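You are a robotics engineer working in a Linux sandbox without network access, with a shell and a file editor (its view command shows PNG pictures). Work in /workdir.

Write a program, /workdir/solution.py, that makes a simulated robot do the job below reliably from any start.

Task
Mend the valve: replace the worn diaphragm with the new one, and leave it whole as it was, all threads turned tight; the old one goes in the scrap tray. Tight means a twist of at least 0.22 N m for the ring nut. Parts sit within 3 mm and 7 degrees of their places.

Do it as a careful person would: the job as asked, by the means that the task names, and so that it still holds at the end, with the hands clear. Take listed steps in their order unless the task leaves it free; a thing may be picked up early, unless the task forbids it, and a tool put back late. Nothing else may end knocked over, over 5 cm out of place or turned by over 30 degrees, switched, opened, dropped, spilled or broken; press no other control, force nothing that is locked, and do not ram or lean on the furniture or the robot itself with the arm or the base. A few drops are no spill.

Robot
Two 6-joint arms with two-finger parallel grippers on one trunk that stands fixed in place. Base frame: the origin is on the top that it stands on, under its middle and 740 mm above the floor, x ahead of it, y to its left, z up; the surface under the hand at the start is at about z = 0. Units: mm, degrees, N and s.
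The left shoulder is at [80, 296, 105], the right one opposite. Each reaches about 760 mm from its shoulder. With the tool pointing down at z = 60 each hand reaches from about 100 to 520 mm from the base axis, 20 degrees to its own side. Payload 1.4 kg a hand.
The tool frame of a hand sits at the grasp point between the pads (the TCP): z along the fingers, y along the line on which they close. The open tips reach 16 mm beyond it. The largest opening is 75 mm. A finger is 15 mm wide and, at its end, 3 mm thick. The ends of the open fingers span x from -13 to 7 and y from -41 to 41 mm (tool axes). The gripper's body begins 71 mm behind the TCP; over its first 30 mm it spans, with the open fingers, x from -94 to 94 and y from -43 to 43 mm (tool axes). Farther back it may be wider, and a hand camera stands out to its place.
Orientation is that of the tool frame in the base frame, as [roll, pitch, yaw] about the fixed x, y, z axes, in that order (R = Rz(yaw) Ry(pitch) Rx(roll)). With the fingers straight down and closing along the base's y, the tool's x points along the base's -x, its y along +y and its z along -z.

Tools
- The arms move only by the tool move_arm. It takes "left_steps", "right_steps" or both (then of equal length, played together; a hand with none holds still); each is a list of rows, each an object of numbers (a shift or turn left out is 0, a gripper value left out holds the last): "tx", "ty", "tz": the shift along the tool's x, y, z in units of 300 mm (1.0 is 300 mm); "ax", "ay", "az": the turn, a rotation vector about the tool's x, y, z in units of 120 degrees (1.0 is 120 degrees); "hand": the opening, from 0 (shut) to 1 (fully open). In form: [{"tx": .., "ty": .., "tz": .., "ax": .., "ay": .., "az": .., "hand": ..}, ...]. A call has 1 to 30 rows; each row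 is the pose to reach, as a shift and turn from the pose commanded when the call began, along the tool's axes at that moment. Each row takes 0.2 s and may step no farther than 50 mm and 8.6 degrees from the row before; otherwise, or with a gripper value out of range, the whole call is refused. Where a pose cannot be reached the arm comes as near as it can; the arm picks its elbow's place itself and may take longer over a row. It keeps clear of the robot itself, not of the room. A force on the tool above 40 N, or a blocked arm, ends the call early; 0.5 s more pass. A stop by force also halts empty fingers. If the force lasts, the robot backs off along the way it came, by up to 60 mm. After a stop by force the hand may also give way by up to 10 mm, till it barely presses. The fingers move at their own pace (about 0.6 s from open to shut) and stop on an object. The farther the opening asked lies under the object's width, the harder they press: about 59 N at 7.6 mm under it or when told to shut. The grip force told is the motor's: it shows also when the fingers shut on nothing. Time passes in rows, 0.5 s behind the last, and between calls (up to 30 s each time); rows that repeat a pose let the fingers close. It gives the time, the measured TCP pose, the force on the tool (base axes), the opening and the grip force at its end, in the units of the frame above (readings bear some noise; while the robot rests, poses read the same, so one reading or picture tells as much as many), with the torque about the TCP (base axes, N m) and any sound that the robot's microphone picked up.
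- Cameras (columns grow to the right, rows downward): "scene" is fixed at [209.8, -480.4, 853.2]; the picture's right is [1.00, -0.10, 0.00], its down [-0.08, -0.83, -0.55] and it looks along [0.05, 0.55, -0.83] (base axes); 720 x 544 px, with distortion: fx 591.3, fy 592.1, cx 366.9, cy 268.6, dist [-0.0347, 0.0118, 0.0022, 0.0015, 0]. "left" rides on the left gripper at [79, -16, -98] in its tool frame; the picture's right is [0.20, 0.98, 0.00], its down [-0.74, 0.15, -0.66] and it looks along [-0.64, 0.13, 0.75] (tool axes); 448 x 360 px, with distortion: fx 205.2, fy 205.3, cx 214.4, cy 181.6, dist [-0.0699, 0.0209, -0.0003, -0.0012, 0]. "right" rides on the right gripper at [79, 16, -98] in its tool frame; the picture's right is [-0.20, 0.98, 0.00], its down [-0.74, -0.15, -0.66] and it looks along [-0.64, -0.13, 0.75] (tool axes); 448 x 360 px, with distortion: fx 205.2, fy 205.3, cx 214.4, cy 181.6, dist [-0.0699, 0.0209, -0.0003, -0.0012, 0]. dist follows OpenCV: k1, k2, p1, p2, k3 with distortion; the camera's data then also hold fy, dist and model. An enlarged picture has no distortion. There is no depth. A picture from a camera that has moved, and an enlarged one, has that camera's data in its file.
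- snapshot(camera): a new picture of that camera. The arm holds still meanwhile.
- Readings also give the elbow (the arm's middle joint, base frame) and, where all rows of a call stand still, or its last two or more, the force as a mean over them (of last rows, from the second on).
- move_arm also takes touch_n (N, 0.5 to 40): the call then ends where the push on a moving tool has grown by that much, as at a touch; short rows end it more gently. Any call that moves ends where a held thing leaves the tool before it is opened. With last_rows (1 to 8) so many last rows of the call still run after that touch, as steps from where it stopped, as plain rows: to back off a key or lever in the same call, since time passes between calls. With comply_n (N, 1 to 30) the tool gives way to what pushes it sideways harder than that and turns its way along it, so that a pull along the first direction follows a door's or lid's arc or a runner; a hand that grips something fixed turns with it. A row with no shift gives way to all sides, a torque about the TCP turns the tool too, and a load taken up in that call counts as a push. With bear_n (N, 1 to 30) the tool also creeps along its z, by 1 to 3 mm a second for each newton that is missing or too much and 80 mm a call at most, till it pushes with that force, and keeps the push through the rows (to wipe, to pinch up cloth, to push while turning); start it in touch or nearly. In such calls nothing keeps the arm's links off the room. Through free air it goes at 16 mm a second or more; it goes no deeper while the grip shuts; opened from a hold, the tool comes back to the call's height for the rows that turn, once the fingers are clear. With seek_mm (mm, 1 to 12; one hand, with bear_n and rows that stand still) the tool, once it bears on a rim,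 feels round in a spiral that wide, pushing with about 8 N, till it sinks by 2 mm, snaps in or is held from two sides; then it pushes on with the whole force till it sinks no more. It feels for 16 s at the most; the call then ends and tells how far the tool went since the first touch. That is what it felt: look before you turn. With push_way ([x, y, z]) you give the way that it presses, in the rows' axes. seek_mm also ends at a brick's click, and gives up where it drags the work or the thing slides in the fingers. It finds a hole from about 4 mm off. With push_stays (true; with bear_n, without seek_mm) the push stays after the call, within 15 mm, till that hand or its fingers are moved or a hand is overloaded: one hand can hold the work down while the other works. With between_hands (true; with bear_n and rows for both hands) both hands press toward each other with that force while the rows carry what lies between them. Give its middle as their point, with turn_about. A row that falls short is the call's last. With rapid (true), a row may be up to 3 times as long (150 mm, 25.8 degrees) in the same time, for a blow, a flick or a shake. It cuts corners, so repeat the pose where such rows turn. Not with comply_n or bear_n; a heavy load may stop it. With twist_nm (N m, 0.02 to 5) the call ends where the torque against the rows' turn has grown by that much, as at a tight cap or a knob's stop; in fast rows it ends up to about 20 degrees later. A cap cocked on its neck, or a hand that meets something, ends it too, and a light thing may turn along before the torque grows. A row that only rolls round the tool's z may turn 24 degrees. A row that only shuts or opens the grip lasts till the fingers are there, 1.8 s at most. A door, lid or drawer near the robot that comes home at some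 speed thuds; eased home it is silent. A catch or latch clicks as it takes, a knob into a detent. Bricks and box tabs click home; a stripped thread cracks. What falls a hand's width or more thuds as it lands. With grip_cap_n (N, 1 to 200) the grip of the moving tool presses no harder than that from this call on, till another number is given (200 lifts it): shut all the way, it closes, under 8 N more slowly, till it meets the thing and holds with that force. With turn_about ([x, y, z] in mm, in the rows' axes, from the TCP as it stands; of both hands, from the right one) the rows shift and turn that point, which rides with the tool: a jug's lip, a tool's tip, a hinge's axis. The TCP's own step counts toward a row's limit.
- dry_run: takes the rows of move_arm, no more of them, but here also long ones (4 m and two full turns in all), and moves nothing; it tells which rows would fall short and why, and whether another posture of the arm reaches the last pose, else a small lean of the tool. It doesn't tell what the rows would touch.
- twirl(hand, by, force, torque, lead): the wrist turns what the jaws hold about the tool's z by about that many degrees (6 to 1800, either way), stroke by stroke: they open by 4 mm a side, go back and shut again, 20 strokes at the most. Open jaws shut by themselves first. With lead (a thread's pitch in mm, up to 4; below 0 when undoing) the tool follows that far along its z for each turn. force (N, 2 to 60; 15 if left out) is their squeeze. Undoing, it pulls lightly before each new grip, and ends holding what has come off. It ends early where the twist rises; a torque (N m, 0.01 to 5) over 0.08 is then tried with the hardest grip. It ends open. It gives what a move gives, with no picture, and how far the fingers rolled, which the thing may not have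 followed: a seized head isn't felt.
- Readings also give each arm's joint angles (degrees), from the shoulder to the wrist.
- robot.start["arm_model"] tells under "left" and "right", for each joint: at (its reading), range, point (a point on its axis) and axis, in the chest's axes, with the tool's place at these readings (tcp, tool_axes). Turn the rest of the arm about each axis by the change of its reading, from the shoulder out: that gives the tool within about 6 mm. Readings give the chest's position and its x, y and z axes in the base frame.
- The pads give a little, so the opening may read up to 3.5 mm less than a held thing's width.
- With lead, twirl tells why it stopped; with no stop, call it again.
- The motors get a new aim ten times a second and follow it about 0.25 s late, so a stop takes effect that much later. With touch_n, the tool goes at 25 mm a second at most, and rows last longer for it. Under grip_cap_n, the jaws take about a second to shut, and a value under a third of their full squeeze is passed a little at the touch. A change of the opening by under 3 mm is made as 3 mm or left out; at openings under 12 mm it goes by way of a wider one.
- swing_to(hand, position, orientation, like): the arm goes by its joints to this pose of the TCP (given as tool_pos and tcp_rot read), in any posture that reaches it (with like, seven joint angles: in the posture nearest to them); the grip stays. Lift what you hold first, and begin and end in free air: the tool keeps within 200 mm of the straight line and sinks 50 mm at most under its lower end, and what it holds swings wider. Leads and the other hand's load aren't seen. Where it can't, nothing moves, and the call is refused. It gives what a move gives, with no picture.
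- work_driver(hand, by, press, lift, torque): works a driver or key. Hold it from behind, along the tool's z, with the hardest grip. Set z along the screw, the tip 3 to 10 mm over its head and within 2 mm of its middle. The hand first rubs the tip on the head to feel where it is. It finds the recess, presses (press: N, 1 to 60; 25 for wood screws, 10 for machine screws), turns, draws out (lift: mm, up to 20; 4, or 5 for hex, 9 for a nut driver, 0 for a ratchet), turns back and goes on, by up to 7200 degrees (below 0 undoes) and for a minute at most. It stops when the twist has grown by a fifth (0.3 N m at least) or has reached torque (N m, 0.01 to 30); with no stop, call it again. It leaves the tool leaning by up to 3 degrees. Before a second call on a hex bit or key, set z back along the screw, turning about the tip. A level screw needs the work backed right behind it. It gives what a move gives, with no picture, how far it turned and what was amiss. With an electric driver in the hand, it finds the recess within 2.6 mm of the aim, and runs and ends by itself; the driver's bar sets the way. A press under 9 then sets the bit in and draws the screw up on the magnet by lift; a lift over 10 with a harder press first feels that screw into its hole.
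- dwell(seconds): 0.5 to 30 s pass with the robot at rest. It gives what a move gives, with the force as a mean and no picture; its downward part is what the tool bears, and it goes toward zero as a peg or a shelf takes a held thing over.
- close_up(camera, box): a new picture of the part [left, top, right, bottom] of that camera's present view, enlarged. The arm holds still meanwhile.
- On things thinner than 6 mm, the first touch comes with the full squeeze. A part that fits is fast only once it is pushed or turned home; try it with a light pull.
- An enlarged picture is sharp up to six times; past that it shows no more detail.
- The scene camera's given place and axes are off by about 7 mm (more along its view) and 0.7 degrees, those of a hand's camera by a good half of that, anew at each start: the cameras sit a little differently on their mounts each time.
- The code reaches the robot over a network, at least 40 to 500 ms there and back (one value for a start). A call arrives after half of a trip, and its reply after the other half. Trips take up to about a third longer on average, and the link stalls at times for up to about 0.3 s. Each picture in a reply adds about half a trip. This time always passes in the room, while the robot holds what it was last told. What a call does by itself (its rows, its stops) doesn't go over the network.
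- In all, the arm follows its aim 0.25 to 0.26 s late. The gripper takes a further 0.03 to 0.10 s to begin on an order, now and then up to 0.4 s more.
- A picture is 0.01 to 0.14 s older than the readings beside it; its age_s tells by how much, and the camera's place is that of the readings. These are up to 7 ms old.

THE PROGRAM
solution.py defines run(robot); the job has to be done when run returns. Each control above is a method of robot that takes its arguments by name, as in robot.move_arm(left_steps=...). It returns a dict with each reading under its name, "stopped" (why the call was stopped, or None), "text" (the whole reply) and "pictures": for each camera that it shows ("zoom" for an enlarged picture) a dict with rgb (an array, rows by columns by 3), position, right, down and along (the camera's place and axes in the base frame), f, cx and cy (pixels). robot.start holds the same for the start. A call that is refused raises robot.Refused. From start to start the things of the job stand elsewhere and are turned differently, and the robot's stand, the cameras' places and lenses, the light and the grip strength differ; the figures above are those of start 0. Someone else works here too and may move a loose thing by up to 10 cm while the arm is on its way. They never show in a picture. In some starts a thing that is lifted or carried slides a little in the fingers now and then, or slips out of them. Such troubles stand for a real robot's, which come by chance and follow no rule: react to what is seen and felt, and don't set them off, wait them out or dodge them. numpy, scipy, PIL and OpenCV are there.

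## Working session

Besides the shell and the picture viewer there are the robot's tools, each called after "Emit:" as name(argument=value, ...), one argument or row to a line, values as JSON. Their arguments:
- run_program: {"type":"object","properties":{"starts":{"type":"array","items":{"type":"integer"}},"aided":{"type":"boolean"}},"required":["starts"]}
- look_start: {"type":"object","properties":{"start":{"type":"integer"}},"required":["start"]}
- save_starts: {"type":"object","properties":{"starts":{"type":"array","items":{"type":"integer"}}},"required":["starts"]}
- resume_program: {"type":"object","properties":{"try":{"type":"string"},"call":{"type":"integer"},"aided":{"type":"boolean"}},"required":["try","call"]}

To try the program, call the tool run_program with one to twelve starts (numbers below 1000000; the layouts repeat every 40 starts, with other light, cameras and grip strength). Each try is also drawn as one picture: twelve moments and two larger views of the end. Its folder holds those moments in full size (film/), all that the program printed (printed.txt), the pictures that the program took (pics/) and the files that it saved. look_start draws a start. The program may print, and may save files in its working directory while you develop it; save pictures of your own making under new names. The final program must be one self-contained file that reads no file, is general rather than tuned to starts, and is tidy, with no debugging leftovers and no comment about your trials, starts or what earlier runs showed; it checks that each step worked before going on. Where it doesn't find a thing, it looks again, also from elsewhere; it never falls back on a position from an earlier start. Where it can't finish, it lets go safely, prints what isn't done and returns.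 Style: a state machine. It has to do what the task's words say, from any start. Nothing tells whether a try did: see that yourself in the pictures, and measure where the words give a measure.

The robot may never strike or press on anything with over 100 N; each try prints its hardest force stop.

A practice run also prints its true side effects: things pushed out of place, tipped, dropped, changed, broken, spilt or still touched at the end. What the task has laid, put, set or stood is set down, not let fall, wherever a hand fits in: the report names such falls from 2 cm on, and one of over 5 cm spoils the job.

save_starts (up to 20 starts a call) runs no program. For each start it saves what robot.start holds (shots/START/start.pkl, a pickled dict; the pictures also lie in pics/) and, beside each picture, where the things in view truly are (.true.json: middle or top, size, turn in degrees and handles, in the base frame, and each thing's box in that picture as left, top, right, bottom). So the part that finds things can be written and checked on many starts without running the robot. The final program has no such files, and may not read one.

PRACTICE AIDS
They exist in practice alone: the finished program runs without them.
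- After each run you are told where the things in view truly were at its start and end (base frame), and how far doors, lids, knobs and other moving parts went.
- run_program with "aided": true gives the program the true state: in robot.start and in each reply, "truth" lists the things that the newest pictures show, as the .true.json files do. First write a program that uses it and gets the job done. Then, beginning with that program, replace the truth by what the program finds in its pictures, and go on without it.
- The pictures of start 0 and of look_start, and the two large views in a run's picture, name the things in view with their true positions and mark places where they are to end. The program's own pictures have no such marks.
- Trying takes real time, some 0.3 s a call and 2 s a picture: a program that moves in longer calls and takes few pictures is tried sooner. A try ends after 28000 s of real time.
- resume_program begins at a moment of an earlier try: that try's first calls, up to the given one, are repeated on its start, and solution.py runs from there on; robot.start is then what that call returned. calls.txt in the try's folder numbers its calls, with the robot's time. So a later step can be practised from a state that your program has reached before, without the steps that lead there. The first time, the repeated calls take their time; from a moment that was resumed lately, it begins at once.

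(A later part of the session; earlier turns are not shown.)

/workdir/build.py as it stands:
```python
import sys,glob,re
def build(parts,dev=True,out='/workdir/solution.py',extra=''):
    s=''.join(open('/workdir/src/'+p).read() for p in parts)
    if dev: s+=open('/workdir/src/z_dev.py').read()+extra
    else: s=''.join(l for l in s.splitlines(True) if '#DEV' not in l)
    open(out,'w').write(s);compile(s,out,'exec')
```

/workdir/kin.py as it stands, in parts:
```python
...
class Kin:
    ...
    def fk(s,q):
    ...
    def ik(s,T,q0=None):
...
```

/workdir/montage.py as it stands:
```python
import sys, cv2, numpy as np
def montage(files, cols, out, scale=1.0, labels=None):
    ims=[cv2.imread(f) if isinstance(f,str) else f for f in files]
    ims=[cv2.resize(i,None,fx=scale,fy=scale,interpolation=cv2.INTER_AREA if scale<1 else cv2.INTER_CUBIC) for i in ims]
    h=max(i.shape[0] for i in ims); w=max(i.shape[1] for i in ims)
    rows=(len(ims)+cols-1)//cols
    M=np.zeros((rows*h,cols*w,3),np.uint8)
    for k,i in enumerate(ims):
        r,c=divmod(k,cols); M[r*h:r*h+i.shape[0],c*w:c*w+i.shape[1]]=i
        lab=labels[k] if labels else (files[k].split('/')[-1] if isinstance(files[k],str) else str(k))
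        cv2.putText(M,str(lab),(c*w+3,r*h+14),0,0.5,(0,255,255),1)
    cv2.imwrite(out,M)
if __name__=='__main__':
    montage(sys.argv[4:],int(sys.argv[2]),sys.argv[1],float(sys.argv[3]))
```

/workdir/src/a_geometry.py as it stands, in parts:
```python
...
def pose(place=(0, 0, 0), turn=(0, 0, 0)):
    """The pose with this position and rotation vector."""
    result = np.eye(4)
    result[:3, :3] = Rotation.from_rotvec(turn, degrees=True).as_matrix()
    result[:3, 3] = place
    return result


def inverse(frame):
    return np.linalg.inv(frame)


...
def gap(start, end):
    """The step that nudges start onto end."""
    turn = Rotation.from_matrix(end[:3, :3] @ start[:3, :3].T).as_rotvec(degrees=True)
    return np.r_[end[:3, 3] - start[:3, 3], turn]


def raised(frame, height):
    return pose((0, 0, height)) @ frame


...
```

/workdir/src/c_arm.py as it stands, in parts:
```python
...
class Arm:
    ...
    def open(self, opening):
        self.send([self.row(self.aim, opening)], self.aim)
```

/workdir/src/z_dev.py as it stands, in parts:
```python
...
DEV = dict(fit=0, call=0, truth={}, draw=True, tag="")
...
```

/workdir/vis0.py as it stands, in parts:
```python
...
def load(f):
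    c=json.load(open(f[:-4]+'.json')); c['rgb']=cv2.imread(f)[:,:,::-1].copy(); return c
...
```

```bash
cd /workdir && sed -n 1,95p runs/012_start30/printed.txt | cut -c1-420; python3 montage.py view/m.png 4 1 runs/012_start30/fit*.jpg
```

```text
        TRUTH new diaphragm ([251.0, 59.0, 13.0], 0) 116.0
        TRUTH valve piston ([184.0, 225.0, 15.0], 0) -97.0
        TRUTH return spring ([185.0, 224.0, 36.0], 0) -95.0
        TRUTH air cylinder ([264.0, 332.0, 37.0], 0) -59.0
        TRUTH ring nut ([265.0, 332.0, 9.0], 0) 147.0
        TRUTH worn diaphragm ([203.0, 75.0, 12.0], 118) -157.0
        TRUTH scrap tray ([370.0, -130.0, 16.0], 0) -90.0
        TRUTH leaflet ([584.0, 189.0, 133.0], 0) -96.0
     fit 1 calibrate  n 134 inl 0.09 x [-0.85  1.17 -0.31 -0.   -0.   -0.  ] sd [2.1  0.67 3.31 0.3  0.3  0.3 ]
     fit 2 sight  n 424 inl 0.75 x [-1.11  0.19 -3.45 -0.66  1.92  0.92] sd [0.17 0.1  0.38 0.16 0.25 0.14]
     error [-3.33 -3.59  3.52  1.32 -1.55 -0.92]
#182 [310] l go<transfer n7 : at [255.7  58.4  74.9] lag [-5.6  2.9 -3.9  0.8  0.4 -0.2] F [0.1, -2.1, 2.0] M [0.02, 0.07, 0.01] w 46.2 g 0.0  
     fit 3 look  n 153 inl 0.84 x [-1.85 -1.36  3.42 -0.34 -0.2  -0.  ] sd [0.23 0.08 0.31 0.34 0.39 0.01]
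     seen [249.76  59.52   3.42] tilt 0.4
#184 [312] l go<transfer n1 : at [251.3  60.2  43.4] lag [-3.4  1.7 -2.   0.4  0.7  0. ] F [0.9, 0.1, 2.6] M [0.08, 0.05, -0.06] w 34.1 g 0.1  
#185 [313] l shift<settle<transfer n1 : at [248.9  62.6  40.4] lag [-3.3  0.6 -0.4  0.4  1.   0.1] F [2.1, -0.3, 0.5] M [0.03, -0.01, 0.01] w 34.1 g 0.1  
     fit 4 look  n 209 inl 0.77 x [-1.1  -2.19 -0.32 -0.23  0.15 -0.  ] sd [0.18 0.06 0.18 0.22 0.29 0.01]
     seen [247.3   59.     3.11] tilt 0.6
#187 [314] l shift<transfer n1 : at [245.5  62.4  30.5] lag [-2.8 -0.2 -1.8  0.2  0.7 -0.3] F [0.5, 1.4, 1.6] M [0.04, -0.01, -0.05] w 34.1 g 0.1  
#188 [316] l shift<settle<transfer n1 : at [245.1  61.8  29.8] lag [-2.  -0.4 -2.3  0.   0.5 -0.7] F [0.5, 0.0, 2.0] M [0.02, 0.01, -0.01] w 34.1 g 0.1  
     fit 5 look  n 197 inl 0.71 x [-0.32 -0.41 -0.   -0.08  0.03  0.  ] sd [0.25 0.11 0.24 0.3  0.38 0.01]
     seen [246.76  58.99   3.11] tilt 0.6
        TRUTH new diaphragm ([250.0, 58.0, 13.0], 0) 117.0
#190 [318] l grip<transfer n1 {'grip_cap_n': 25}: at [243.4  60.6  28.1] lag [-0.3  0.8 -0.5  0.2  0.4 -0.3] F [0.1, 1.3, 0.9] M [-0.03, 0.04, -0.07] w 13.0 g 25.0  ['left_mean force: [0.1, 0.78, 0.8]', 'right_mean force: [0.15, 0.08, 0.04]']
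        TRUTH new diaphragm ([248.0, 61.0, 30.0], 1) 117.0
#191 [319] l go<transfer n3 : at [242.4  64.1  45.3] lag [ 2.7 -2.6  8.8 -0.7 -0.7 -0.2] F [-0.9, 0.7, -2.0] M [-0.06, -0.01, -0.01] w 13.0 g 24.9  
     fit 6 look  n 156 inl 0.82 x [ 0.14 -0.84 -0.09  0.13 -0.13 -0.  ] sd [0.2  0.08 0.22 0.41 0.55 0.01]
     seen [245.02  62.18  20.18] tilt 0.9
hold [ 3.05  1.17 25.13]
        TRUTH new diaphragm ([310.0, 199.0, 97.0], 0) 146.0
#193 [323] l go<transfer n12 : at [305.6 198.5 109.6] lag [ 0.9  1.8 -4.5 -0.2 -0.2 -0.1] F [0.3, -0.8, 0.0] M [0.03, -0.01, 0.02] w 13.0 g 25.1  
     fit 7 sight  n 384 inl 0.83 x [-0.59 -0.46  0.42 -0.08  0.13  0.02] sd [0.15 0.09 0.25 0.15 0.28 0.11]
     error [-3.07 -3.1   3.09  1.44 -1.63 -0.94]
     fit 8 look  n 156 inl 0.81 x [-0.01 -0.    0.01  0.04 -0.01 -0.  ] sd [0.21 0.08 0.24 0.43 0.61 0.01]
     seen [309.55 198.68  84.1 ] tilt 0.4
hold [ 3.05  1.17 25.12]
        TRUTH new diaphragm ([312.0, 199.0, 87.0], 1) 146.0
#196 [325] l shift<transfer n2 : at [307.3 199.1  99.3] lag [-0.4  2.3 -2.9 -0.1  0.1 -0.5] F [-0.1, -0.1, -0.6] M [0.03, 0.04, 0.07] w 13.0 g 25.0  
        TRUTH new diaphragm ([311.0, 201.0, 85.0], 0) 146.0
#197 [326] l shift<settle<transfer n1 : at [307.1 201.1  97.3] lag [-1.   1.  -0.6  0.   0.2 -0.3] F [-2.7, -0.3, -1.3] M [0.01, -0.09, 0.04] w 13.0 g 24.7  
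#198 [327] l shift<settle<transfer n1 : at [306.9 200.8  97.4] lag [-1.4  0.5  1.1  0.1  0.3  0. ] F [0.0, -0.5, -0.4] M [-0.04, -0.01, -0.03] w 13.0 g 25.4  
#199 [328] l shift<settle<transfer n1 : at [306.2 200.6  97.6] lag [-1.2  0.3  2.6  0.1  0.3  0.1] F [0.8, 0.0, 0.1] M [-0.03, -0.04, -0.05] w 13.0 g 25.4  
        TRUTH new diaphragm ([309.0, 202.0, 85.0], 0) 146.0
#200 [329] l shift<settle<transfer n1 : at [304.6 201.7  97.2] lag [ 0.6 -1.1  4.5  0.  -0.1  0.1] F [0.2, -0.2, -1.5] M [0.0, -0.05, 0.0] w 13.0 g 25.2  
        TRUTH new diaphragm ([310.0, 202.0, 87.0], 0) 146.0
#201 [330] l shift<settle<transfer n1 : at [305.3 200.7  99.8] lag [ 1.5 -1.1  2.2 -0.  -0.4  0.1] F [-1.5, 0.3, -1.8] M [-0.01, -0.06, -0.02] w 13.0 g 24.8  
     fit 9 sight  n 380 inl 0.85 x [-0.54 -0.81  0.16  0.13 -0.03 -0.12] sd [0.14 0.09 0.23 0.14 0.24 0.1 ]
     error [-2.88 -2.01  2.93  1.31 -1.65 -0.82]
        TRUTH new diaphragm ([311.0, 201.0, 88.0], 0) 146.0
#203 [332] l shift<settle<transfer n1 : at [306.6 201.  100.4] lag [ 1.3 -1.7  0.8  0.1 -0.5  0. ] F [-2.9, 1.6, -3.1] M [-0.01, -0.04, -0.02] w 13.0 g 25.1  
#204 [333] l shift<settle<transfer n1 : at [306.6 201.  100.4] lag [ 1.2 -2.4 -0.5  0.2 -0.6  0.1] F [-1.3, 0.4, -1.3] M [-0.02, -0.02, -0.05] w 13.0 g 24.8  
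        TRUTH new diaphragm ([310.0, 200.0, 88.0], 0) 146.0
#205 [334] l shift<settle<transfer n1 : at [306.2 199.4 100.4] lag [ 1.5 -1.4 -1.9  0.3 -0.5  0.2] F [-1.0, 2.5, -1.4] M [0.0, 0.02, -0.02] w 13.0 g 24.6  
#206 [335] l shift<settle<transfer n1 : at [306.6 199.7 100.4] lag [ 1.3 -0.8 -3.2  0.3 -0.5  0.2] F [-0.5, 2.1, 0.2] M [-0.01, 0.07, -0.02] w 13.0 g 24.9  
        TRUTH new diaphragm ([312.0, 199.0, 88.0], 1) 146.0
#207 [336] l shift<settle<transfer n1 : at [308.1 198.9 100.2] lag [-0.5  0.8 -3.8  0.4 -0.1  0.2] F [0.0, 0.6, 0.4] M [-0.01, 0.02, -0.06] w 13.0 g 24.9  
part at [311.83 198.5   75.17]
        TRUTH new diaphragm ([313.0, 199.0, 83.0], 1) 146.0
#209 [338] l shift<transfer n7 {'touch_n': 6}: at [308.6 198.6  94.9] lag [ -2.6   2.3 -16.8   0.7   0.8   0.1] F [-1.2, 1.2, -1.8] M [-0.05, -0.01, 0.01] w 13.0 g 24.7 STOP stopped in row 5 (left hand): the force on the tool changed by as much as was asked; the commanded pose now lies on the row's line, as far along as the tool got ["stopped in row 5 (left hand): the force on the tool changed by as much as was asked
part at [312.53 198.12  69.9 ]
     fit 10 look  n 156 inl 0.81 x [ 0.02  0.   -0.01  0.03  0.05 -0.  ] sd [0.23 0.1  0.26 0.47 0.67 0.01]
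     seen [312.54 198.12  69.89] tilt 0.9
        TRUTH new diaphragm ([310.0, 199.0, 75.0], 0) 146.0
#212 [340] l open<transfer n1 : at [308.7 199.   94.9] lag [-0.5  0.  -2.9  0.7  0.7  0.1] F [-0.1, 0.3, -0.7] M [-0.03, -0.07, 0.01] w 34.1 g 0.1  ['left_mean force: [0.27, -0.03, -0.37]', 'right_mean force: [0.03, -0.18, -0.1]']
#213 [342] l shift<transfer n4 : at [305.4 200.9 115.3] lag [ 2.8 -1.9  1.7  0.2 -0.5 -0. ] F [-0.6, 0.8, -1.8] M [-0.02, -0.01, 0.0] w 34.1 g 0.0  
     fit 11 sight  n 427 inl 0.85 x [ 0.43  0.61 -0.29  0.09  0.1   0.01] sd [0.14 0.08 0.22 0.14 0.24 0.11]
     error [-3.23 -2.68  3.21  1.27 -1.77 -0.83]
     fit 12 look  n 84 inl 0.50 x [-0.36 -1.    0.27 -0.04 -0.2   0.  ] sd [1.31 0.35 1.19 2.1  2.5  0.01]
     seen [309.33 199.18  62.27] tilt 0.2
#217 [344] l go<transfer n1 : at [305.4 200.4 129. ] lag [ 1.8  0.7  1.   0.2 -0.6 -0.2] F [-2.9, 0.7, -4.2] M [-0.05, -0.06, 0.01] w 34.1 g 0.1  
0 60 27.56831452114723 left hand would fall short: row 2 (row 2: the arm would meet the robot's body; short by 18.0 mm and 0.0 degrees; no clear posture reaches the last pose from here; it does with the tool turned by [-4.0, 15.0, -1.0] degrees about the base axes)
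0 20 31.928534259740246 left hand would fall short: row 2 (row 2: the arm would meet the robot's body; short by 57.0 mm and 0.0 degrees; no clear posture reaches the last pose from here; it does with the tool turned by [8.0, 13.0, 0.0] degrees about the base axes)
30 60 26.876058033562668 every row is in reach
30 20 31.492799780284898 every row is in reach
60 60 24.710320895298405 every row is in reach
60 20 30.2591482136516 every row is in reach
90 60 21.25052277364163 left hand would fall short: row 1 (row 1: joint 4 at its end (1 is at the shoulder); short by 8.0 mm and 4.0 degrees; another posture of the arm reaches the last pose)
90 20 28.515658392455336 every row is in reach
0
     0
     100
      27 left hand would fall short: row 2 (row 2: the arm would meet the robot's body; short by 63.0 mm and 0.0 degrees; no clear posture reaches the last pos
      16 left hand would fall short: row 2 (row 2: the arm would meet the robot's body; short by 20.0 mm and 0.0 degrees; no clear posture reaches the last pos
       2 every row is in reach
      -8 left hand would fall short: row 1, 2 (row 1: joint 4 at its end (1 is at the shoulder); short by 16.0 mm and 3.0 degrees; no clear posture reaches the
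0
     0
     120
      31 left hand would fall short: row 2 (row 2: the arm would meet the robot's body; short by 43.0 mm and 0.0 degrees; no clear posture reaches the last pos
      18 left hand would fall short: row 2 (row 2: the arm would meet the robot's body; short by 5.0 mm and 0.0 degrees; no clear posture reaches the last pose
       4 every row is in reach
      -6 left hand would fall short: row 1, 2 (row 1: joint 4 at its end (1 is at the shoulder); short by 16.0 mm and 3.0 degrees; no clear posture reaches the
0
     0
     140
```

View /workdir/view/m.png

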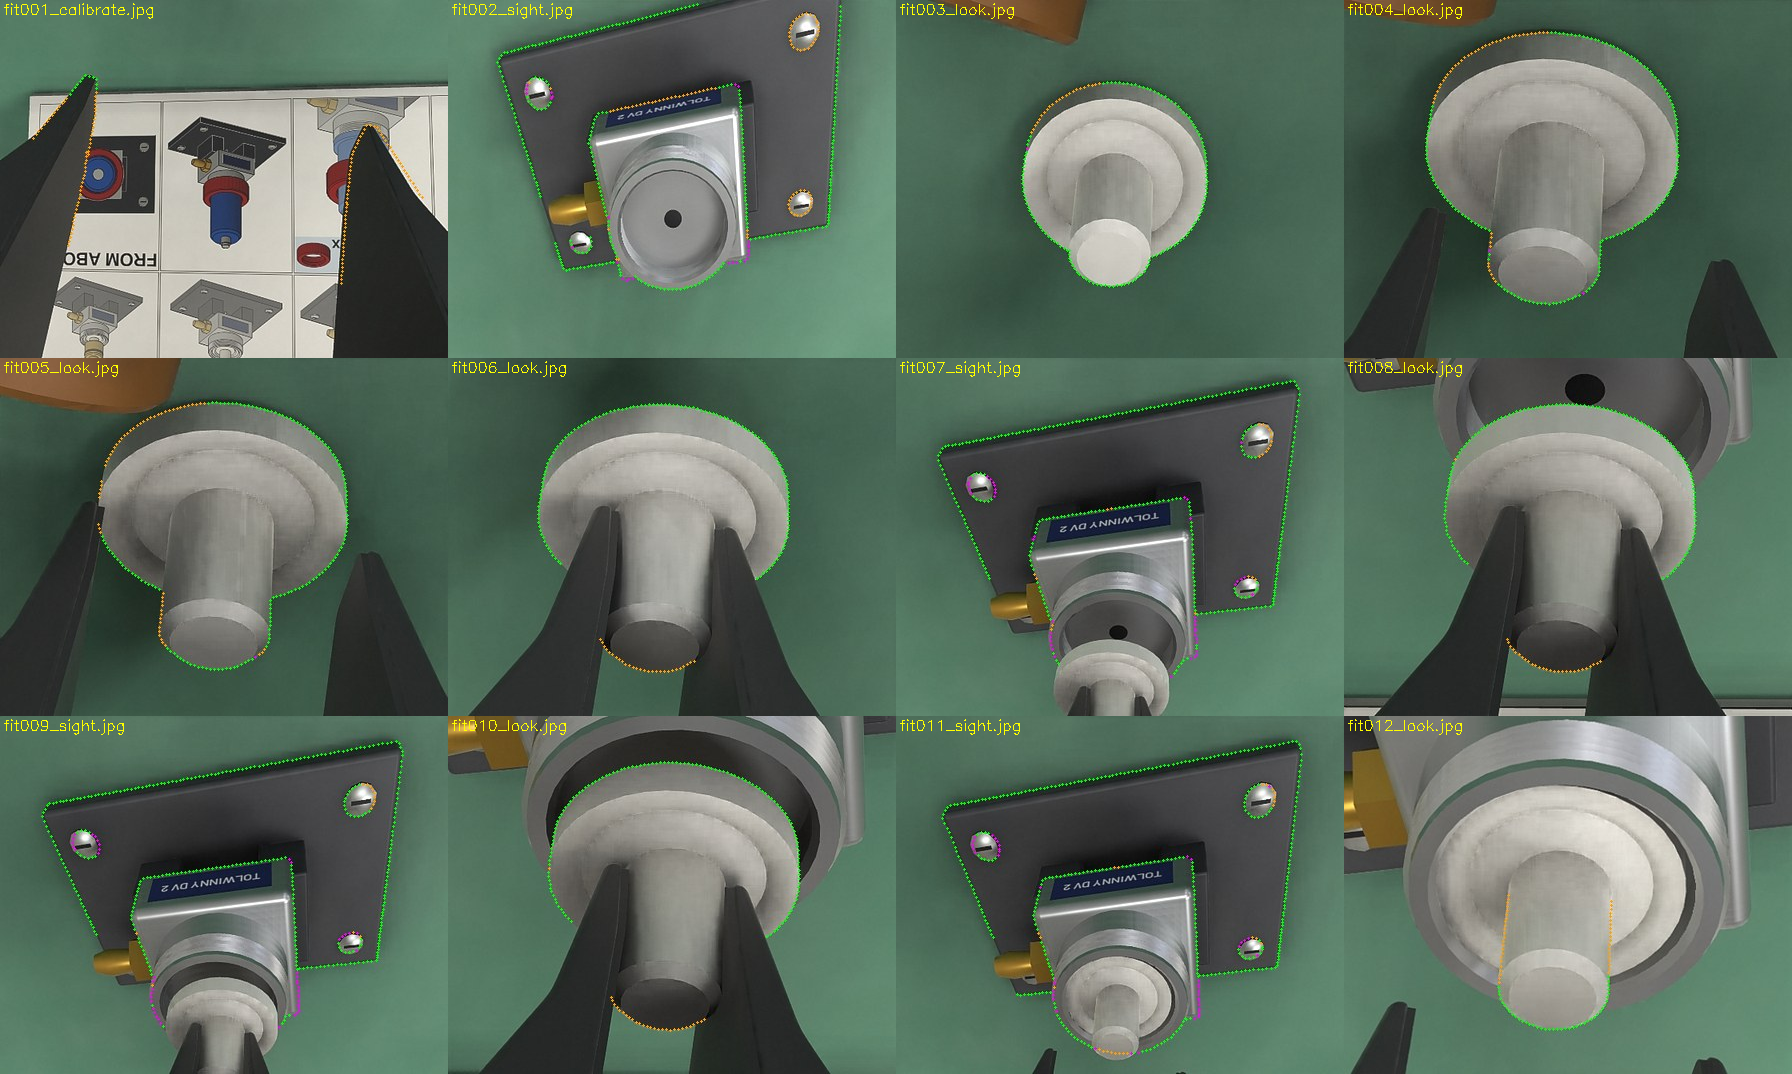

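```bash
cd /workdir && python3 - <<'E'
import re
t=open('runs/012_start30/printed.txt').read()
t=t[t.index('\n0\n     0\n     100'):].strip().split('\n')
for i in range(0,len(t),7):
    b=[x.strip() for x in t[i:i+7]]
    def f(s):
        if 'in reach' in s: return s[:3]+' ok    '
        m=re.search(r"row 2: the arm would meet the robot's body; short by ([\d.]+)",s)
        return s[:3]+(' body%3d'%float(m[1]) if m else ' lim   ')
    print(b[:3],[f(s) for s in b[3:]])
E
grep -n "STOP" runs/012_start30/printed.txt | cut -c150-900
sed -n '1,/^def tool/p' kin.py | head -n -1 > /tmp/kinpart.py
cat /tmp/kinpart.py > exp2.py; cat >> exp2.py <<'E'

def run(robot):
    import pickle
    DEV['call']=217
    st=robot.start
    K=Kin(st['arm_model']['left'],np.array(st['chest position']));J=K.J
    class A: pass
    def read(r): return pose(r['left_tool_pos'],Rotation.from_euler('xyz',r['left_tcp_rot'],degrees=True).as_rotvec(degrees=True))
    q0=np.array(st['left_joint angles'],float);cmd=K.fk(q0)[0];log=[];qq=q0.copy()
    def mv(qs,tag):
        nonlocal cmd,qq
        Ts=[]
        for d in qs:
            q=q0.copy();q[J]+=d;Ts.append(K.fk(q)[0])
        rows=[dict(zip(("tx","ty","tz","ax","ay","az"),map(float,gap(np.eye(4),inverse(cmd)@T)/(300,300,300,120,120,120)))) for T in Ts]
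        r=robot.move_arm(left_steps=rows);cmd=Ts[-1]
        qq=K.ik(read(r),qq)[0]
        log.append((tag,np.array(qs[-1]),(qq-q0)[J],(np.array(r['left_joint angles'])-q0)[J],r['left_ft_force'],r['left_torque'],r['time']))
    z=np.zeros(6);one=np.ones(6)
    up=K.ik(raised(cmd,15),q0)[0];mv([(up-q0)[J]],'up');q0=up
    mv([one*2],'a');mv([z],'a')
    for i in range(3): mv([z]*5,'hold')
    x=z.copy()
    for s in [-1]*6+[1]*16+[-1]*12: x=x+s*.25;mv([x],'stair')
    rng=np.random.default_rng(0)
    for i in range(24):
        y=rng.uniform(-1.6,1.6,6);n=(1,4)[i%2];mv([x+(y-x)*(k+1)/n for k in range(n)],'rand%d'%n);x=y
    for i in range(8):
        c=rng.uniform(-1,1,6)
        if i%2: mv([c+one*a*(-1)**k for k,a in enumerate(np.linspace(1.3,0.2,12)) for _ in range(2)]+[c],'dither2')
        else: mv([c+one*a*(-1)**k for k,a in enumerate(np.linspace(2,0.3,14))]+[c],'dither1')
    pickle.dump(log,open('log.pkl','wb'))
E
python3 -c "
from build import build
build(['a_geometry.py','b_vision.py','c_arm.py'],extra=open('exp2.py').read())"
```

```text
['0', '0', '100'] ['27  body 63', '16  body 20', '2 e ok    ', '-8  lim   ']
['0', '0', '120'] ['31  body 43', '18  body  5', '4 e ok    ', '-6  lim   ']
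['0', '0', '140'] ['34  body 25', '20  ok    ', '6 e ok    ', '-5  lim   ']
['0', '0', '160'] ['36  body  6', '21  ok    ', '7 e ok    ', '-4  lim   ']
['0', '0', '180'] ['37  ok    ', '22  ok    ', '8 e ok    ', '-3  lim   ']
['0', '0', '200'] ['37  ok    ', '22  ok    ', '8 e ok    ', '-3  lim   ']
['0', '0', '220'] ['36  ok    ', '22  ok    ', '8 e ok    ', '-3  lim   ']
['0', '45', '100'] ['26  ok    ', '15  ok    ', '1 e ok    ', '-9  lim   ']
['0', '45', '120'] ['29  ok    ', '17  ok    ', '3 e ok    ', '-7  lim   ']
['0', '45', '140'] ['33  ok    ', '19  ok    ', '5 e ok    ', '-6  lim   ']
['0', '45', '160'] ['36  ok    ', '20  ok    ', '6 e ok    ', '-5  lim   ']
['0', '45', '180'] ['36  ok    ', '21  ok    ', '7 e ok    ', '-4  lim   ']
['0', '45', '200'] ['37  ok    ', '22  ok    ', '8 e ok    ', '-3  lim   ']
['0', '45', '220'] ['36  ok    ', '22  ok    ', '8 e ok    ', '-3  lim   ']
['0', '90', '100'] ['22  body 11', '11  ok    ', '-2  lim   ', '-12 lim   ']
['0', '90', '120'] ['25  ok    ', '14  ok    ', '0 l lim   ', '-10 lim   ']
['0', '90', '140'] ['28  ok    ', '16  ok    ', '2 e ok    ', '-8  lim   ']
['0', '90', '160'] ['31  ok    ', '18  ok    ', '4 e ok    ', '-7  lim   ']
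['0', '90', '180'] ['35  ok    ', '20  ok    ', '6 e ok    ', '-5  lim   ']
['0', '90', '200'] ['36  ok    ', '21  ok    ', '7 e ok    ', '-4  lim   ']
['0', '90', '220'] ['36  ok    ', '22  ok    ', '8 e ok    ', '-4  lim   ']
['15', '0', '100'] ['20  body 91', '20  body 59', '8 e ok    ', '-1  lim   ']
['15', '0', '120'] ['22  body 75', '23  body 40', '11  ok    ', '1 e ok    ']
['15', '0', '140'] ['25  body 57', '27  body 26', '14  ok    ', '3 e ok    ']
['15', '0', '160'] ['28  body 41', '29  body  7', '16  ok    ', '5 e ok    ']
['15', '0', '180'] ['31  body 21', '32  ok    ', '18  ok    ', '7 e ok    ']
['15', '0', '200'] ['34  ok    ', '33  ok    ', '19  ok    ', '9 e ok    ']
['15', '0', '220'] ['38  ok    ', '35  ok    ', '21  ok    ', '10  ok    ']
['15', '45', '100'] ['21  body 15', '17  ok    ', '5 e ok    ', '-5  lim   ']
['15', '45', '120'] ['23  ok    ', '20  ok    ', '8 e ok    ', '-2  lim   ']
['15', '45', '140'] ['26  ok    ', '23  ok    ', '10  ok    ', '-0  lim   ']
['15', '45', '160'] ['29  ok    ', '26  ok    ', '12  ok    ', '2 e ok    ']
['15', '45', '180'] ['32  ok    ', '28  ok    ', '14  ok    ', '3 e ok    ']
['15', '45', '200'] ['36  ok    ', '29  ok    ', '15  ok    ', '5 e ok    ']
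['15', '45', '220'] ['39  ok    ', '30  ok    ', '17  ok    ', '5 e ok    ']
['15', '90', '100'] ['22  body 12', '9 e ok    ', '-4  lim   ', '-14 lim   ']
['15', '90', '120'] ['25  ok    ', '12  ok    ', '-1  lim   ', '-11 lim   ']
['15', '90', '140'] ['28  ok    ', '14  ok    ', '1 l lim   ', '-10 lim   ']
['15', '90', '160'] ['29  ok    ', '16  ok    ', '3 e ok    ', '-8  lim   ']
['15', '90', '180'] ['29  ok    ', '18  ok    ', '4 e ok    ', '-7  lim   ']
['15', '90', '200'] ['29  ok    ', '19  ok    ', '5 e ok    ', '-6  lim   ']
['15', '90', '220'] ['29  ok    ', '20  ok    ', '6 e ok    ', '-5  lim   ']
1, 0.01] w 13.0 g 24.7 STOP stopped in row 5 (left hand): the force on the tool changed by as much as was asked; the commanded pose now lies on the row's line, as far along as the tool got ["stopped in row 5 (left hand): the force on the tool changed by as much as was asked; the commanded pose now lies on the row's line, as far along as the tool got"]
```

Emit:
resume_program(
  try="012_start30",
  call=217,
)

```text
start 30: the program crashed; ended at 419 s after 65 calls; force stops 0; side effects: none; picture: runs/013_start30/film.png
truly, at the start (base frame, mm): new diaphragm middle [251.0, 59.0, 13.0], turned 116.0 degrees; air cylinder middle [310.0, 200.0, 107.0], turned -90.0 degrees; ring nut middle [310.0, 200.0, 72.0], turned -90.0 degrees; scrap tray top [370.0, -130.0, 4.0], turned -90.0 degrees; scrap tray middle [370.0, -130.0, 16.0], turned -90.0 degrees; leaflet middle [584.0, 189.0, 133.0], turned -96.0 degrees
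truly, at the end (base frame, mm): new diaphragm middle [310.0, 199.0, 75.0], turned 146.0 degrees; valve piston middle [184.0, 225.0, 15.0], turned -97.0 degrees; return spring middle [185.0, 224.0, 36.0], turned -95.0 degrees; air cylinder middle [264.0, 332.0, 37.0], turned -59.0 degrees; ring nut middle [265.0, 332.0, 9.0], turned 147.0 degrees; worn diaphragm middle [203.0, 75.0, 12.0], turned -157.0 degrees; scrap tray top [370.0, -130.0, 4.0], turned -90.0 degrees; scrap tray middle [370.0, -130.0, 16.0], turned -90.0 degrees; leaflet middle [584.0, 189.0, 133.0], turned -96.0 degrees
Traceback (most recent call last):
  File "solution.py", line 646, in run
    else: mv([c+one*a*(-1)**k for k,a in enumerate(np.linspace(2,0.3,14))]+[c],'dither1')
          ~~^^^^^^^^^^^^^^^^^^^^^^^^^^^^^^^^^^^^^^^^^^^^^^^^^^^^^^^^^^^^^^^^^^^^^^^^^^^^^
  File "solution.py", line 631, in mv
    r=robot.move_arm(left_steps=rows);cmd=Ts[-1]
Refused: row 2 steps farther than a row can; nothing moved
```

```bash
cd /workdir && python3 - <<'E'
s=open('exp2.py').read()
s=s.replace("r['time']))\n","r['time']));pickle.dump(log,open('log.pkl','wb'))\n")
s=s[:s.index("    for i in range(8):")]+'''    for i in range(10):
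        c=rng.uniform(-.7,.7,6);sg=np.array([.6,1,-1,1,.4,.6]);mv([c],'c')
        if i%2: mv([c+sg*a*(-1)**k for k,a in enumerate(np.linspace(1.1,0.3,10)) for _ in range(2)]+[c],'dither2')
        else: mv([c+sg*a*(-1)**k for k,a in enumerate(np.linspace(1.2,0.4,12))]+[c],'dither1')
'''
open('exp2.py','w').write(s)
E
python3 -c "
from build import build
build(['a_geometry.py','b_vision.py','c_arm.py'],extra=open('exp2.py').read())"
```

```text
(no output)
```

Emit:
resume_program(
  try="012_start30",
  call=217,
)

```text
start 30: the program ran to its end; ended at 471 s after 84 calls; force stops 0; side effects: none; picture: runs/014_start30/film.png
truly, at the start (base frame, mm): new diaphragm middle [251.0, 59.0, 13.0], turned 116.0 degrees; air cylinder middle [310.0, 200.0, 107.0], turned -90.0 degrees; ring nut middle [310.0, 200.0, 72.0], turned -90.0 degrees; scrap tray top [370.0, -130.0, 4.0], turned -90.0 degrees; scrap tray middle [370.0, -130.0, 16.0], turned -90.0 degrees; leaflet middle [584.0, 189.0, 133.0], turned -96.0 degrees
truly, at the end (base frame, mm): new diaphragm middle [310.0, 199.0, 75.0], turned 146.0 degrees; valve piston middle [184.0, 225.0, 15.0], turned -97.0 degrees; return spring middle [185.0, 224.0, 36.0], turned -95.0 degrees; air cylinder middle [264.0, 332.0, 37.0], turned -59.0 degrees; ring nut middle [265.0, 332.0, 9.0], turned 147.0 degrees; worn diaphragm middle [203.0, 75.0, 12.0], turned -157.0 degrees; scrap tray top [370.0, -130.0, 4.0], turned -90.0 degrees; scrap tray middle [370.0, -130.0, 16.0], turned -90.0 degrees; leaflet middle [584.0, 189.0, 133.0], turned -96.0 degrees
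```

```bash
cd /workdir && python3 - <<'E'
import pickle,numpy as np
np.set_printoptions(suppress=True,precision=2,linewidth=200,formatter={'float':lambda v:'%5.2f'%v})
L=pickle.load(open('runs/014_start30/log.pkl','rb'))
for tag,c,q,qr,F,M,t in L: print(tag.ljust(7),c,q,'lag',c-q,F,t)
E
```

```text
up      [ 0.00  0.12 -3.52  3.40  0.00  0.00] [-0.17  0.02 -3.85  3.63 -0.01 -0.07] lag [ 0.17  0.10  0.33 -0.22  0.01  0.07] [-1.7, 0.8, -4.1] 345.5
a       [ 2.00  2.00  2.00  2.00  2.00  2.00] [ 1.64  0.78  1.10  1.83  2.26  1.62] lag [ 0.36  1.22  0.90  0.17 -0.26  0.38] [0.5, 1.2, 1.3] 346.5
a       [ 0.00  0.00  0.00  0.00  0.00  0.00] [ 0.11  0.46 -0.10  0.72  0.63  0.11] lag [-0.11 -0.46  0.10 -0.72 -0.63 -0.11] [-0.8, -0.2, -2.7] 347.5
hold    [ 0.00  0.00  0.00  0.00  0.00  0.00] [ 0.10  0.51 -0.16  0.74  0.62  0.10] lag [-0.10 -0.51  0.16 -0.74 -0.62 -0.10] [-0.8, -0.6, -2.1] 349.3
hold    [ 0.00  0.00  0.00  0.00  0.00  0.00] [ 0.09  0.44 -0.14  0.69  0.62  0.09] lag [-0.09 -0.44  0.14 -0.69 -0.62 -0.09] [0.4, -0.6, -1.7] 351.1
hold    [ 0.00  0.00  0.00  0.00  0.00  0.00] [ 0.08  0.46 -0.18  0.71  0.62  0.08] lag [-0.08 -0.46  0.18 -0.71 -0.62 -0.08] [0.1, -0.7, -1.8] 352.9
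stair   [-0.25 -0.25 -0.25 -0.25 -0.25 -0.25] [ 0.01 -0.22 -0.20  0.31  0.45  0.20] lag [-0.26 -0.03 -0.05 -0.56 -0.70 -0.45] [0.3, -0.6, -1.2] 353.8
stair   [-0.50 -0.50 -0.50 -0.50 -0.50 -0.50] [-0.20 -0.27 -0.56  0.13  0.36 -0.20] lag [-0.30 -0.23  0.06 -0.63 -0.86 -0.30] [1.0, -1.3, -0.6] 354.9
stair   [-0.75 -0.75 -0.75 -0.75 -0.75 -0.75] [-0.78 -0.57 -0.93  0.01 -0.21 -0.47] lag [ 0.03 -0.18  0.18 -0.76 -0.54 -0.28] [0.3, -0.7, -0.2] 355.8
stair   [-1.00 -1.00 -1.00 -1.00 -1.00 -1.00] [-0.96 -0.80 -1.25 -0.23 -0.42 -0.83] lag [-0.04 -0.20  0.25 -0.77 -0.58 -0.17] [2.3, -2.1, 1.1] 356.8
stair   [-1.25 -1.25 -1.25 -1.25 -1.25 -1.25] [-1.04 -0.93 -1.20 -0.64 -0.58 -1.00] lag [-0.21 -0.32 -0.05 -0.61 -0.67 -0.25] [2.3, -1.3, 0.8] 357.8
stair   [-1.50 -1.50 -1.50 -1.50 -1.50 -1.50] [-1.20 -1.38 -1.37 -1.01 -0.64 -1.14] lag [-0.30 -0.12 -0.13 -0.49 -0.86 -0.36] [-0.5, -0.5, -2.4] 358.8
stair   [-1.25 -1.25 -1.25 -1.25 -1.25 -1.25] [-1.05 -1.37 -1.43 -0.97 -0.52 -1.10] lag [-0.20  0.12  0.18 -0.28 -0.73 -0.15] [-1.2, 0.1, -1.7] 359.8
stair   [-1.00 -1.00 -1.00 -1.00 -1.00 -1.00] [-1.00 -1.40 -1.39 -0.88 -0.61 -1.05] lag [ 0.00  0.40  0.39 -0.12 -0.39  0.05] [-1.6, 0.3, -0.8] 360.8
stair   [-0.75 -0.75 -0.75 -0.75 -0.75 -0.75] [-0.86 -1.37 -1.42 -0.69 -0.49 -1.02] lag [ 0.11  0.62  0.67 -0.06 -0.26  0.27] [-1.7, 1.1, -0.3] 361.8
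stair   [-0.50 -0.50 -0.50 -0.50 -0.50 -0.50] [-0.70 -1.30 -1.35 -0.65 -0.16 -0.58] lag [ 0.20  0.80  0.85  0.15 -0.34  0.08] [0.1, 1.1, 1.1] 362.9
stair   [-0.25 -0.25 -0.25 -0.25 -0.25 -0.25] [-0.57 -0.67 -1.27 -0.25 -0.04 -0.55] lag [ 0.32  0.42  1.02  0.00 -0.21  0.30] [-1.3, 1.1, -0.3] 363.8
stair   [ 0.00  0.00  0.00  0.00  0.00  0.00] [-0.37 -0.45 -1.04  0.20  0.07 -0.55] lag [ 0.37  0.45  1.04 -0.20 -0.07  0.55] [-2.0, 0.7, -0.8] 364.9
stair   [ 0.25  0.25  0.25  0.25  0.25  0.25] [-0.22 -0.46 -0.60  0.26  0.15 -0.21] lag [ 0.47  0.71  0.85 -0.01  0.10  0.46] [-2.7, 2.0, -0.9] 365.9
stair   [ 0.50  0.50  0.50  0.50  0.50  0.50] [ 0.15 -0.34 -0.16  0.40  0.47 -0.14] lag [ 0.35  0.84  0.66  0.10  0.03  0.64] [2.1, -0.3, 3.3] 366.9
stair   [ 0.75  0.75  0.75  0.75  0.75  0.75] [ 0.59 -0.44  0.32  0.40  1.03  0.58] lag [ 0.16  1.19  0.43  0.35 -0.28  0.17] [0.3, 1.3, 1.3] 367.9
stair   [ 1.00  1.00  1.00  1.00  1.00  1.00] [ 0.68 -0.21  0.41  0.69  1.12  0.57] lag [ 0.32  1.21  0.59  0.31 -0.12  0.43] [0.5, 0.2, 2.0] 368.9
stair   [ 1.25  1.25  1.25  1.25  1.25  1.25] [ 0.87  0.13  0.70  0.95  1.21  1.06] lag [ 0.38  1.12  0.55  0.30  0.04  0.19] [0.1, 0.9, 0.9] 369.9
stair   [ 1.50  1.50  1.50  1.50  1.50  1.50] [ 1.13  0.60  0.75  1.63  1.58  1.02] lag [ 0.37  0.90  0.75 -0.13 -0.08  0.48] [-0.3, 0.5, 0.9] 370.9
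stair   [ 1.75  1.75  1.75  1.75  1.75  1.75] [ 1.51  0.77  0.89  1.83  1.93  1.39] lag [ 0.24  0.98  0.86 -0.08 -0.18  0.36] [0.4, 1.4, 1.7] 371.9
stair   [ 2.00  2.00  2.00  2.00  2.00  2.00] [ 1.56  1.18  0.91  2.11  1.94  1.54] lag [ 0.44  0.82  1.09 -0.11  0.06  0.46] [0.0, 0.8, 1.2] 372.9
stair   [ 2.25  2.25  2.25  2.25  2.25  2.25] [ 1.94  1.34  1.27  2.20  2.25  1.72] lag [ 0.31  0.91  0.98  0.05  0.00  0.53] [1.2, 0.2, 1.0] 373.9
stair   [ 2.50  2.50  2.50  2.50  2.50  2.50] [ 2.13  1.54  1.49  2.49  2.58  2.12] lag [ 0.37  0.96  1.01  0.01 -0.08  0.38] [0.3, -0.5, 1.3] 374.9
stair   [ 2.25  2.25  2.25  2.25  2.25  2.25] [ 2.17  1.70  1.44  2.58  2.47  2.16] lag [ 0.08  0.55  0.81 -0.33 -0.22  0.09] [-1.8, 0.4, -0.2] 375.9
stair   [ 2.00  2.00  2.00  2.00  2.00  2.00] [ 2.06  1.72  1.39  2.60  2.47  2.15] lag [-0.06  0.28  0.61 -0.60 -0.47 -0.15] [-2.5, 2.1, -1.5] 376.9
stair   [ 1.75  1.75  1.75  1.75  1.75  1.75] [ 1.86  1.74  1.36  2.22  2.39  2.15] lag [-0.11  0.01  0.39 -0.47 -0.64 -0.40] [-0.8, -0.8, -1.1] 377.9
stair   [ 1.50  1.50  1.50  1.50  1.50  1.50] [ 1.49  1.71  1.21  2.18  2.22  1.58] lag [ 0.01 -0.21  0.29 -0.68 -0.72 -0.08] [-1.7, 0.8, -2.1] 378.9
stair   [ 1.25  1.25  1.25  1.25  1.25  1.25] [ 1.38  1.71  0.65  2.04  1.94  1.57] lag [-0.13 -0.46  0.60 -0.79 -0.69 -0.32] [-3.1, -0.3, -3.8] 379.9
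stair   [ 1.00  1.00  1.00  1.00  1.00  1.00] [ 1.13  1.51  0.60  1.79  1.88  1.11] lag [-0.13 -0.51  0.40 -0.79 -0.88 -0.11] [-1.0, -0.1, -1.5] 380.9
stair   [ 0.75  0.75  0.75  0.75  0.75  0.75] [ 0.85  1.13  0.58  1.27  1.48  1.03] lag [-0.10 -0.38  0.17 -0.52 -0.73 -0.28] [-1.0, 0.0, -1.3] 382.0
stair   [ 0.50  0.50  0.50  0.50  0.50  0.50] [ 0.68  0.89  0.55  0.95  1.13  0.67] lag [-0.18 -0.39 -0.05 -0.45 -0.63 -0.17] [-1.4, -0.4, -2.0] 383.0
stair   [ 0.25  0.25  0.25  0.25  0.25  0.25] [ 0.29  0.94  0.02  0.92  0.82  0.58] lag [-0.04 -0.69  0.23 -0.67 -0.57 -0.33] [0.0, 0.0, -1.7] 384.0
stair   [ 0.00  0.00  0.00  0.00  0.00  0.00] [ 0.16  0.19 -0.06  0.45  0.64  0.16] lag [-0.16 -0.19  0.06 -0.45 -0.64 -0.16] [0.2, -0.4, -0.1] 385.0
stair   [-0.25 -0.25 -0.25 -0.25 -0.25 -0.25] [ 0.11  0.01 -0.20  0.28  0.65  0.21] lag [-0.36 -0.26 -0.05 -0.53 -0.90 -0.46] [-0.6, 0.5, -1.7] 385.9
stair   [-0.50 -0.50 -0.50 -0.50 -0.50 -0.50] [-0.43 -0.13 -0.51  0.05  0.06 -0.61] lag [-0.07 -0.37  0.01 -0.55 -0.56  0.11] [-2.8, 0.8, -3.0] 386.9
rand1   [ 0.44 -0.74 -1.47 -1.55  1.00  1.32] [ 0.28 -0.39 -1.49 -0.94  1.14  0.85] lag [ 0.16 -0.35  0.02 -0.61 -0.14  0.47] [-0.5, 0.8, -2.5] 388.0
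rand4   [ 0.34  0.73  0.14  1.39  1.01 -1.59] [ 0.07 -0.08 -0.93  1.20  1.42 -1.29] lag [ 0.27  0.81  1.07  0.19 -0.40 -0.30] [0.9, -0.7, 2.6] 389.7
rand1   [ 1.14 -1.49  0.73 -1.04  1.16  0.13] [ 0.63 -1.00 -0.59 -0.32  1.38 -0.46] lag [ 0.52 -0.50  1.33 -0.72 -0.22  0.59] [3.3, 0.2, 2.0] 390.8
rand4   [-0.64 -0.25 -1.51 -1.20  0.55  0.47] [-0.48 -0.76 -1.54 -0.71  1.27  0.22] lag [-0.16  0.51  0.03 -0.49 -0.72  0.25] [-1.5, -0.4, -1.3] 392.4
rand1   [ 0.37 -0.37  1.59  1.54  0.59  0.48] [ 0.74 -0.61  0.11  1.58  1.26  0.73] lag [-0.38  0.24  1.48 -0.04 -0.66 -0.25] [0.1, 0.9, -0.8] 393.6
rand4   [ 0.60 -0.36 -1.17  0.71  0.08 -0.61] [ 0.86 -0.52 -1.28  1.19  0.89 -0.04] lag [-0.25  0.16  0.11 -0.48 -0.81 -0.57] [-0.7, 0.4, -1.1] 395.1
rand1   [-0.05  1.25  1.39 -0.46  0.23 -0.57] [ 0.27  0.80  0.03  0.16  0.82 -0.42] lag [-0.31  0.45  1.35 -0.62 -0.59 -0.15] [0.7, -1.4, 1.9] 396.1
rand4   [ 0.30 -0.52 -0.35  1.25 -0.87  0.39] [ 0.36 -0.28 -0.16  1.03 -0.16  0.16] lag [-0.06 -0.23 -0.19  0.22 -0.71  0.23] [0.9, -1.2, -2.0] 397.7
rand1   [-1.33  1.06  0.92 -0.83  1.20 -1.41] [-1.37  0.34 -0.23 -0.30  1.04 -1.14] lag [ 0.04  0.73  1.15 -0.54  0.16 -0.27] [-0.6, -0.5, 2.1] 398.8
rand4   [-0.52 -1.12 -0.16  0.95 -0.86 -1.43] [-0.62 -0.98 -0.22  0.63 -0.10 -1.28] lag [ 0.09 -0.14  0.06  0.32 -0.76 -0.15] [1.3, -0.3, -1.8] 400.4
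rand1   [-0.31 -0.96 -1.31  0.26 -0.64  0.55] [-0.66 -1.01 -1.13  0.52 -0.14  0.23] lag [ 0.36  0.05 -0.18 -0.27 -0.51  0.32] [-0.5, 0.9, -3.3] 401.3
rand4   [-0.96  1.41 -0.43 -1.26  0.41  1.37] [-0.85  0.81 -1.16 -0.58  0.33  0.93] lag [-0.11  0.60  0.73 -0.68  0.08  0.44] [-1.9, 0.5, -1.6] 403.0
rand1   [-0.19  1.45 -0.00 -0.24  0.38  1.58] [-0.54  1.03 -1.11 -0.15  0.47  1.13] lag [ 0.35  0.43  1.11 -0.09 -0.08  0.46] [-1.2, 1.7, 0.3] 404.0
rand4   [ 1.44 -0.13  0.82 -0.01  0.09  0.91] [ 1.16  0.04 -0.23 -0.14  0.42  0.94] lag [ 0.28 -0.17  1.05  0.13 -0.33 -0.02] [2.3, -0.9, 2.3] 405.6
rand1   [-0.27  0.75  0.68  1.38 -1.23  0.73] [-0.09  0.09 -0.02  1.18 -0.53  0.80] lag [-0.19  0.66  0.69  0.20 -0.70 -0.07] [3.4, -1.2, 4.2] 406.6
rand4   [ 1.37  1.50 -1.55  1.16  1.54  1.46] [ 1.07  0.97 -1.42  1.24  1.55  1.14] lag [ 0.30  0.53 -0.13 -0.08 -0.01  0.32] [-1.1, 1.2, -2.2] 408.2
rand1   [-1.12  1.51  1.25  1.03 -0.06 -0.86] [-1.29  1.04  0.04  1.33  0.54 -0.87] lag [ 0.17  0.48  1.21 -0.30 -0.61  0.02] [1.4, -1.2, 2.2] 409.2
rand4   [ 0.97  1.36 -0.75  0.12 -0.18  1.38] [ 0.41  1.14 -0.83  0.77  0.35  0.70] lag [ 0.55  0.21  0.08 -0.64 -0.53  0.68] [-1.6, 1.7, -1.2] 410.8
rand1   [-1.47  0.74  0.37 -1.51  0.70 -1.55] [-1.24  1.04 -0.72 -1.01  0.72 -1.21] lag [-0.23 -0.30  1.09 -0.50 -0.01 -0.34] [3.7, -1.2, 1.2] 411.9
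rand4   [ 0.83  0.04  1.37 -1.39  1.09 -1.39] [ 0.40  0.03  0.50 -1.03  1.08 -1.36] lag [ 0.42  0.01  0.87 -0.36  0.01 -0.03] [4.4, -1.8, 4.1] 413.5
rand1   [-0.50 -0.22  1.49  0.20 -0.77 -0.83] [-0.54  0.14  0.46  0.72 -0.12 -1.12] lag [ 0.04 -0.37  1.03 -0.52 -0.65  0.29] [-0.9, 0.1, -1.0] 414.5
rand4   [ 1.24 -0.88 -1.20 -0.68  0.28  0.17] [ 0.68 -0.67 -1.47  0.04  0.37 -0.50] lag [ 0.56 -0.21  0.27 -0.72 -0.10  0.67] [0.1, 0.5, -1.1] 416.1
rand1   [ 0.99  0.19 -0.68 -0.28  1.02  0.40] [ 0.58 -0.55 -1.44  0.09  0.92 -0.31] lag [ 0.42  0.75  0.76 -0.36  0.10  0.72] [-2.0, 0.1, -2.0] 417.1
rand4   [ 1.47 -0.42  0.17  0.30  1.11 -1.13] [ 0.94 -0.36 -1.26  0.41  1.17 -0.93] lag [ 0.53 -0.06  1.43 -0.11 -0.06 -0.21] [2.5, -0.7, 2.5] 418.7
c       [-0.13  0.57 -0.64  0.45 -0.12  0.46] [-0.12 -0.01 -1.33  0.64  0.58 -0.11] lag [-0.02  0.58  0.69 -0.19 -0.70  0.57] [-1.6, -0.4, -1.0] 419.7
dither1 [-0.13  0.57 -0.64  0.45 -0.12  0.46] [-0.32  0.59 -1.60  0.69  0.09  0.37] lag [ 0.19 -0.02  0.96 -0.23 -0.21  0.09] [3.4, -0.5, 2.9] 423.1
c       [-0.69 -0.19 -0.59  0.21 -0.32  0.28] [-0.60  0.32 -1.57  0.64  0.07  0.29] lag [-0.08 -0.51  0.98 -0.42 -0.39 -0.01] [1.7, -1.2, 0.5] 424.1
dither2 [-0.69 -0.19 -0.59  0.21 -0.32  0.28] [-0.85 -0.28 -1.29  0.36  0.07  0.25] lag [ 0.16  0.09  0.70 -0.14 -0.38  0.04] [-0.6, 0.3, -0.5] 429.1
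c       [ 0.62 -0.52  0.51 -0.62 -0.17 -0.10] [ 0.35 -0.46 -0.73 -0.12  0.12  0.05] lag [ 0.27 -0.06  1.24 -0.50 -0.28 -0.15] [2.2, -1.2, 1.2] 430.1
dither1 [ 0.62 -0.52  0.51 -0.62 -0.17 -0.10] [ 0.37 -0.83  0.14 -0.31  0.10 -0.41] lag [ 0.25  0.31  0.37 -0.31 -0.27  0.31] [0.1, 0.7, -0.7] 433.5
c       [-0.02  0.67  0.39 -0.27 -0.32  0.51] [-0.07  0.08 -0.12  0.14 -0.03 -0.17] lag [ 0.06  0.59  0.51 -0.41 -0.29  0.68] [0.0, -0.7, -0.7] 434.5
dither2 [-0.02  0.67  0.39 -0.27 -0.32  0.51] [-0.07  0.58 -0.38 -0.03  0.12  0.52] lag [ 0.06  0.08  0.76 -0.24 -0.44 -0.01] [1.0, -0.8, -0.6] 439.4
c       [ 0.53  0.01 -0.22  0.69 -0.26 -0.44] [ 0.15  0.44 -0.45  0.91  0.15 -0.24] lag [ 0.38 -0.42  0.23 -0.22 -0.41 -0.20] [0.3, 1.0, -1.6] 440.5
dither1 [ 0.53  0.01 -0.22  0.69 -0.26 -0.44] [ 0.41 -0.11 -1.00  1.33  0.03 -0.77] lag [ 0.12  0.12  0.78 -0.63 -0.29  0.32] [-3.0, 0.4, -2.5] 443.9
c       [ 0.53  0.44  0.24  0.64  0.60  0.35] [ 0.33 -0.16 -0.93  1.08  0.61  0.03] lag [ 0.20  0.60  1.16 -0.44 -0.02  0.32] [-1.6, 1.3, -0.2] 444.9
dither2 [ 0.53  0.44  0.24  0.64  0.60  0.35] [ 0.34  0.26 -0.40  0.93  0.91  0.04] lag [ 0.20  0.18  0.63 -0.29 -0.32  0.31] [0.2, -0.7, 0.3] 450.0
c       [ 0.50 -0.35 -0.50  0.24  0.30 -0.47] [ 0.39 -0.03 -0.58  0.81  0.86 -0.20] lag [ 0.11 -0.32  0.08 -0.57 -0.56 -0.27] [-1.7, 0.2, -3.5] 451.0
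dither1 [ 0.50 -0.35 -0.50  0.24  0.30 -0.47] [ 0.45 -0.61 -1.06  0.47  0.77 -0.53] lag [ 0.05  0.26  0.56 -0.24 -0.47  0.06] [-0.6, 0.6, -1.7] 454.4
c       [-0.15  0.57  0.09  0.11 -0.43  0.04] [ 0.11 -0.01 -1.06  0.47  0.34 -0.28] lag [-0.26  0.58  1.15 -0.36 -0.77  0.32] [-0.9, -0.2, -0.1] 455.4
dither2 [-0.15  0.57  0.09  0.11 -0.43  0.04] [-0.33  0.56 -0.68  0.41 -0.12 -0.13] lag [ 0.19  0.02  0.76 -0.30 -0.30  0.17] [-0.7, 0.0, -0.6] 460.4
c       [ 0.03 -0.58  0.67  0.10 -0.69  0.38] [-0.10 -0.14 -0.62  0.35 -0.07  0.10] lag [ 0.13 -0.43  1.29 -0.25 -0.62  0.28] [2.5, -0.6, 1.2] 461.4
dither1 [ 0.03 -0.58  0.67  0.10 -0.69  0.38] [ 0.15 -0.83  0.03  0.48 -0.29  0.44] lag [-0.12  0.26  0.64 -0.38 -0.40 -0.06] [0.9, -0.2, 1.5] 464.8
c       [ 0.67  0.13 -0.25 -0.44  0.24 -0.43] [ 0.39 -0.68 -0.17  0.15  0.33  0.09] lag [ 0.28  0.81 -0.08 -0.58 -0.08 -0.51] [-3.6, 2.6, -3.0] 465.9
dither2 [ 0.67  0.13 -0.25 -0.44  0.24 -0.43] [ 0.74 -0.03 -1.06 -0.11  0.72 -0.34] lag [-0.07  0.16  0.81 -0.33 -0.48 -0.08] [1.2, -0.1, 0.8] 470.9
```

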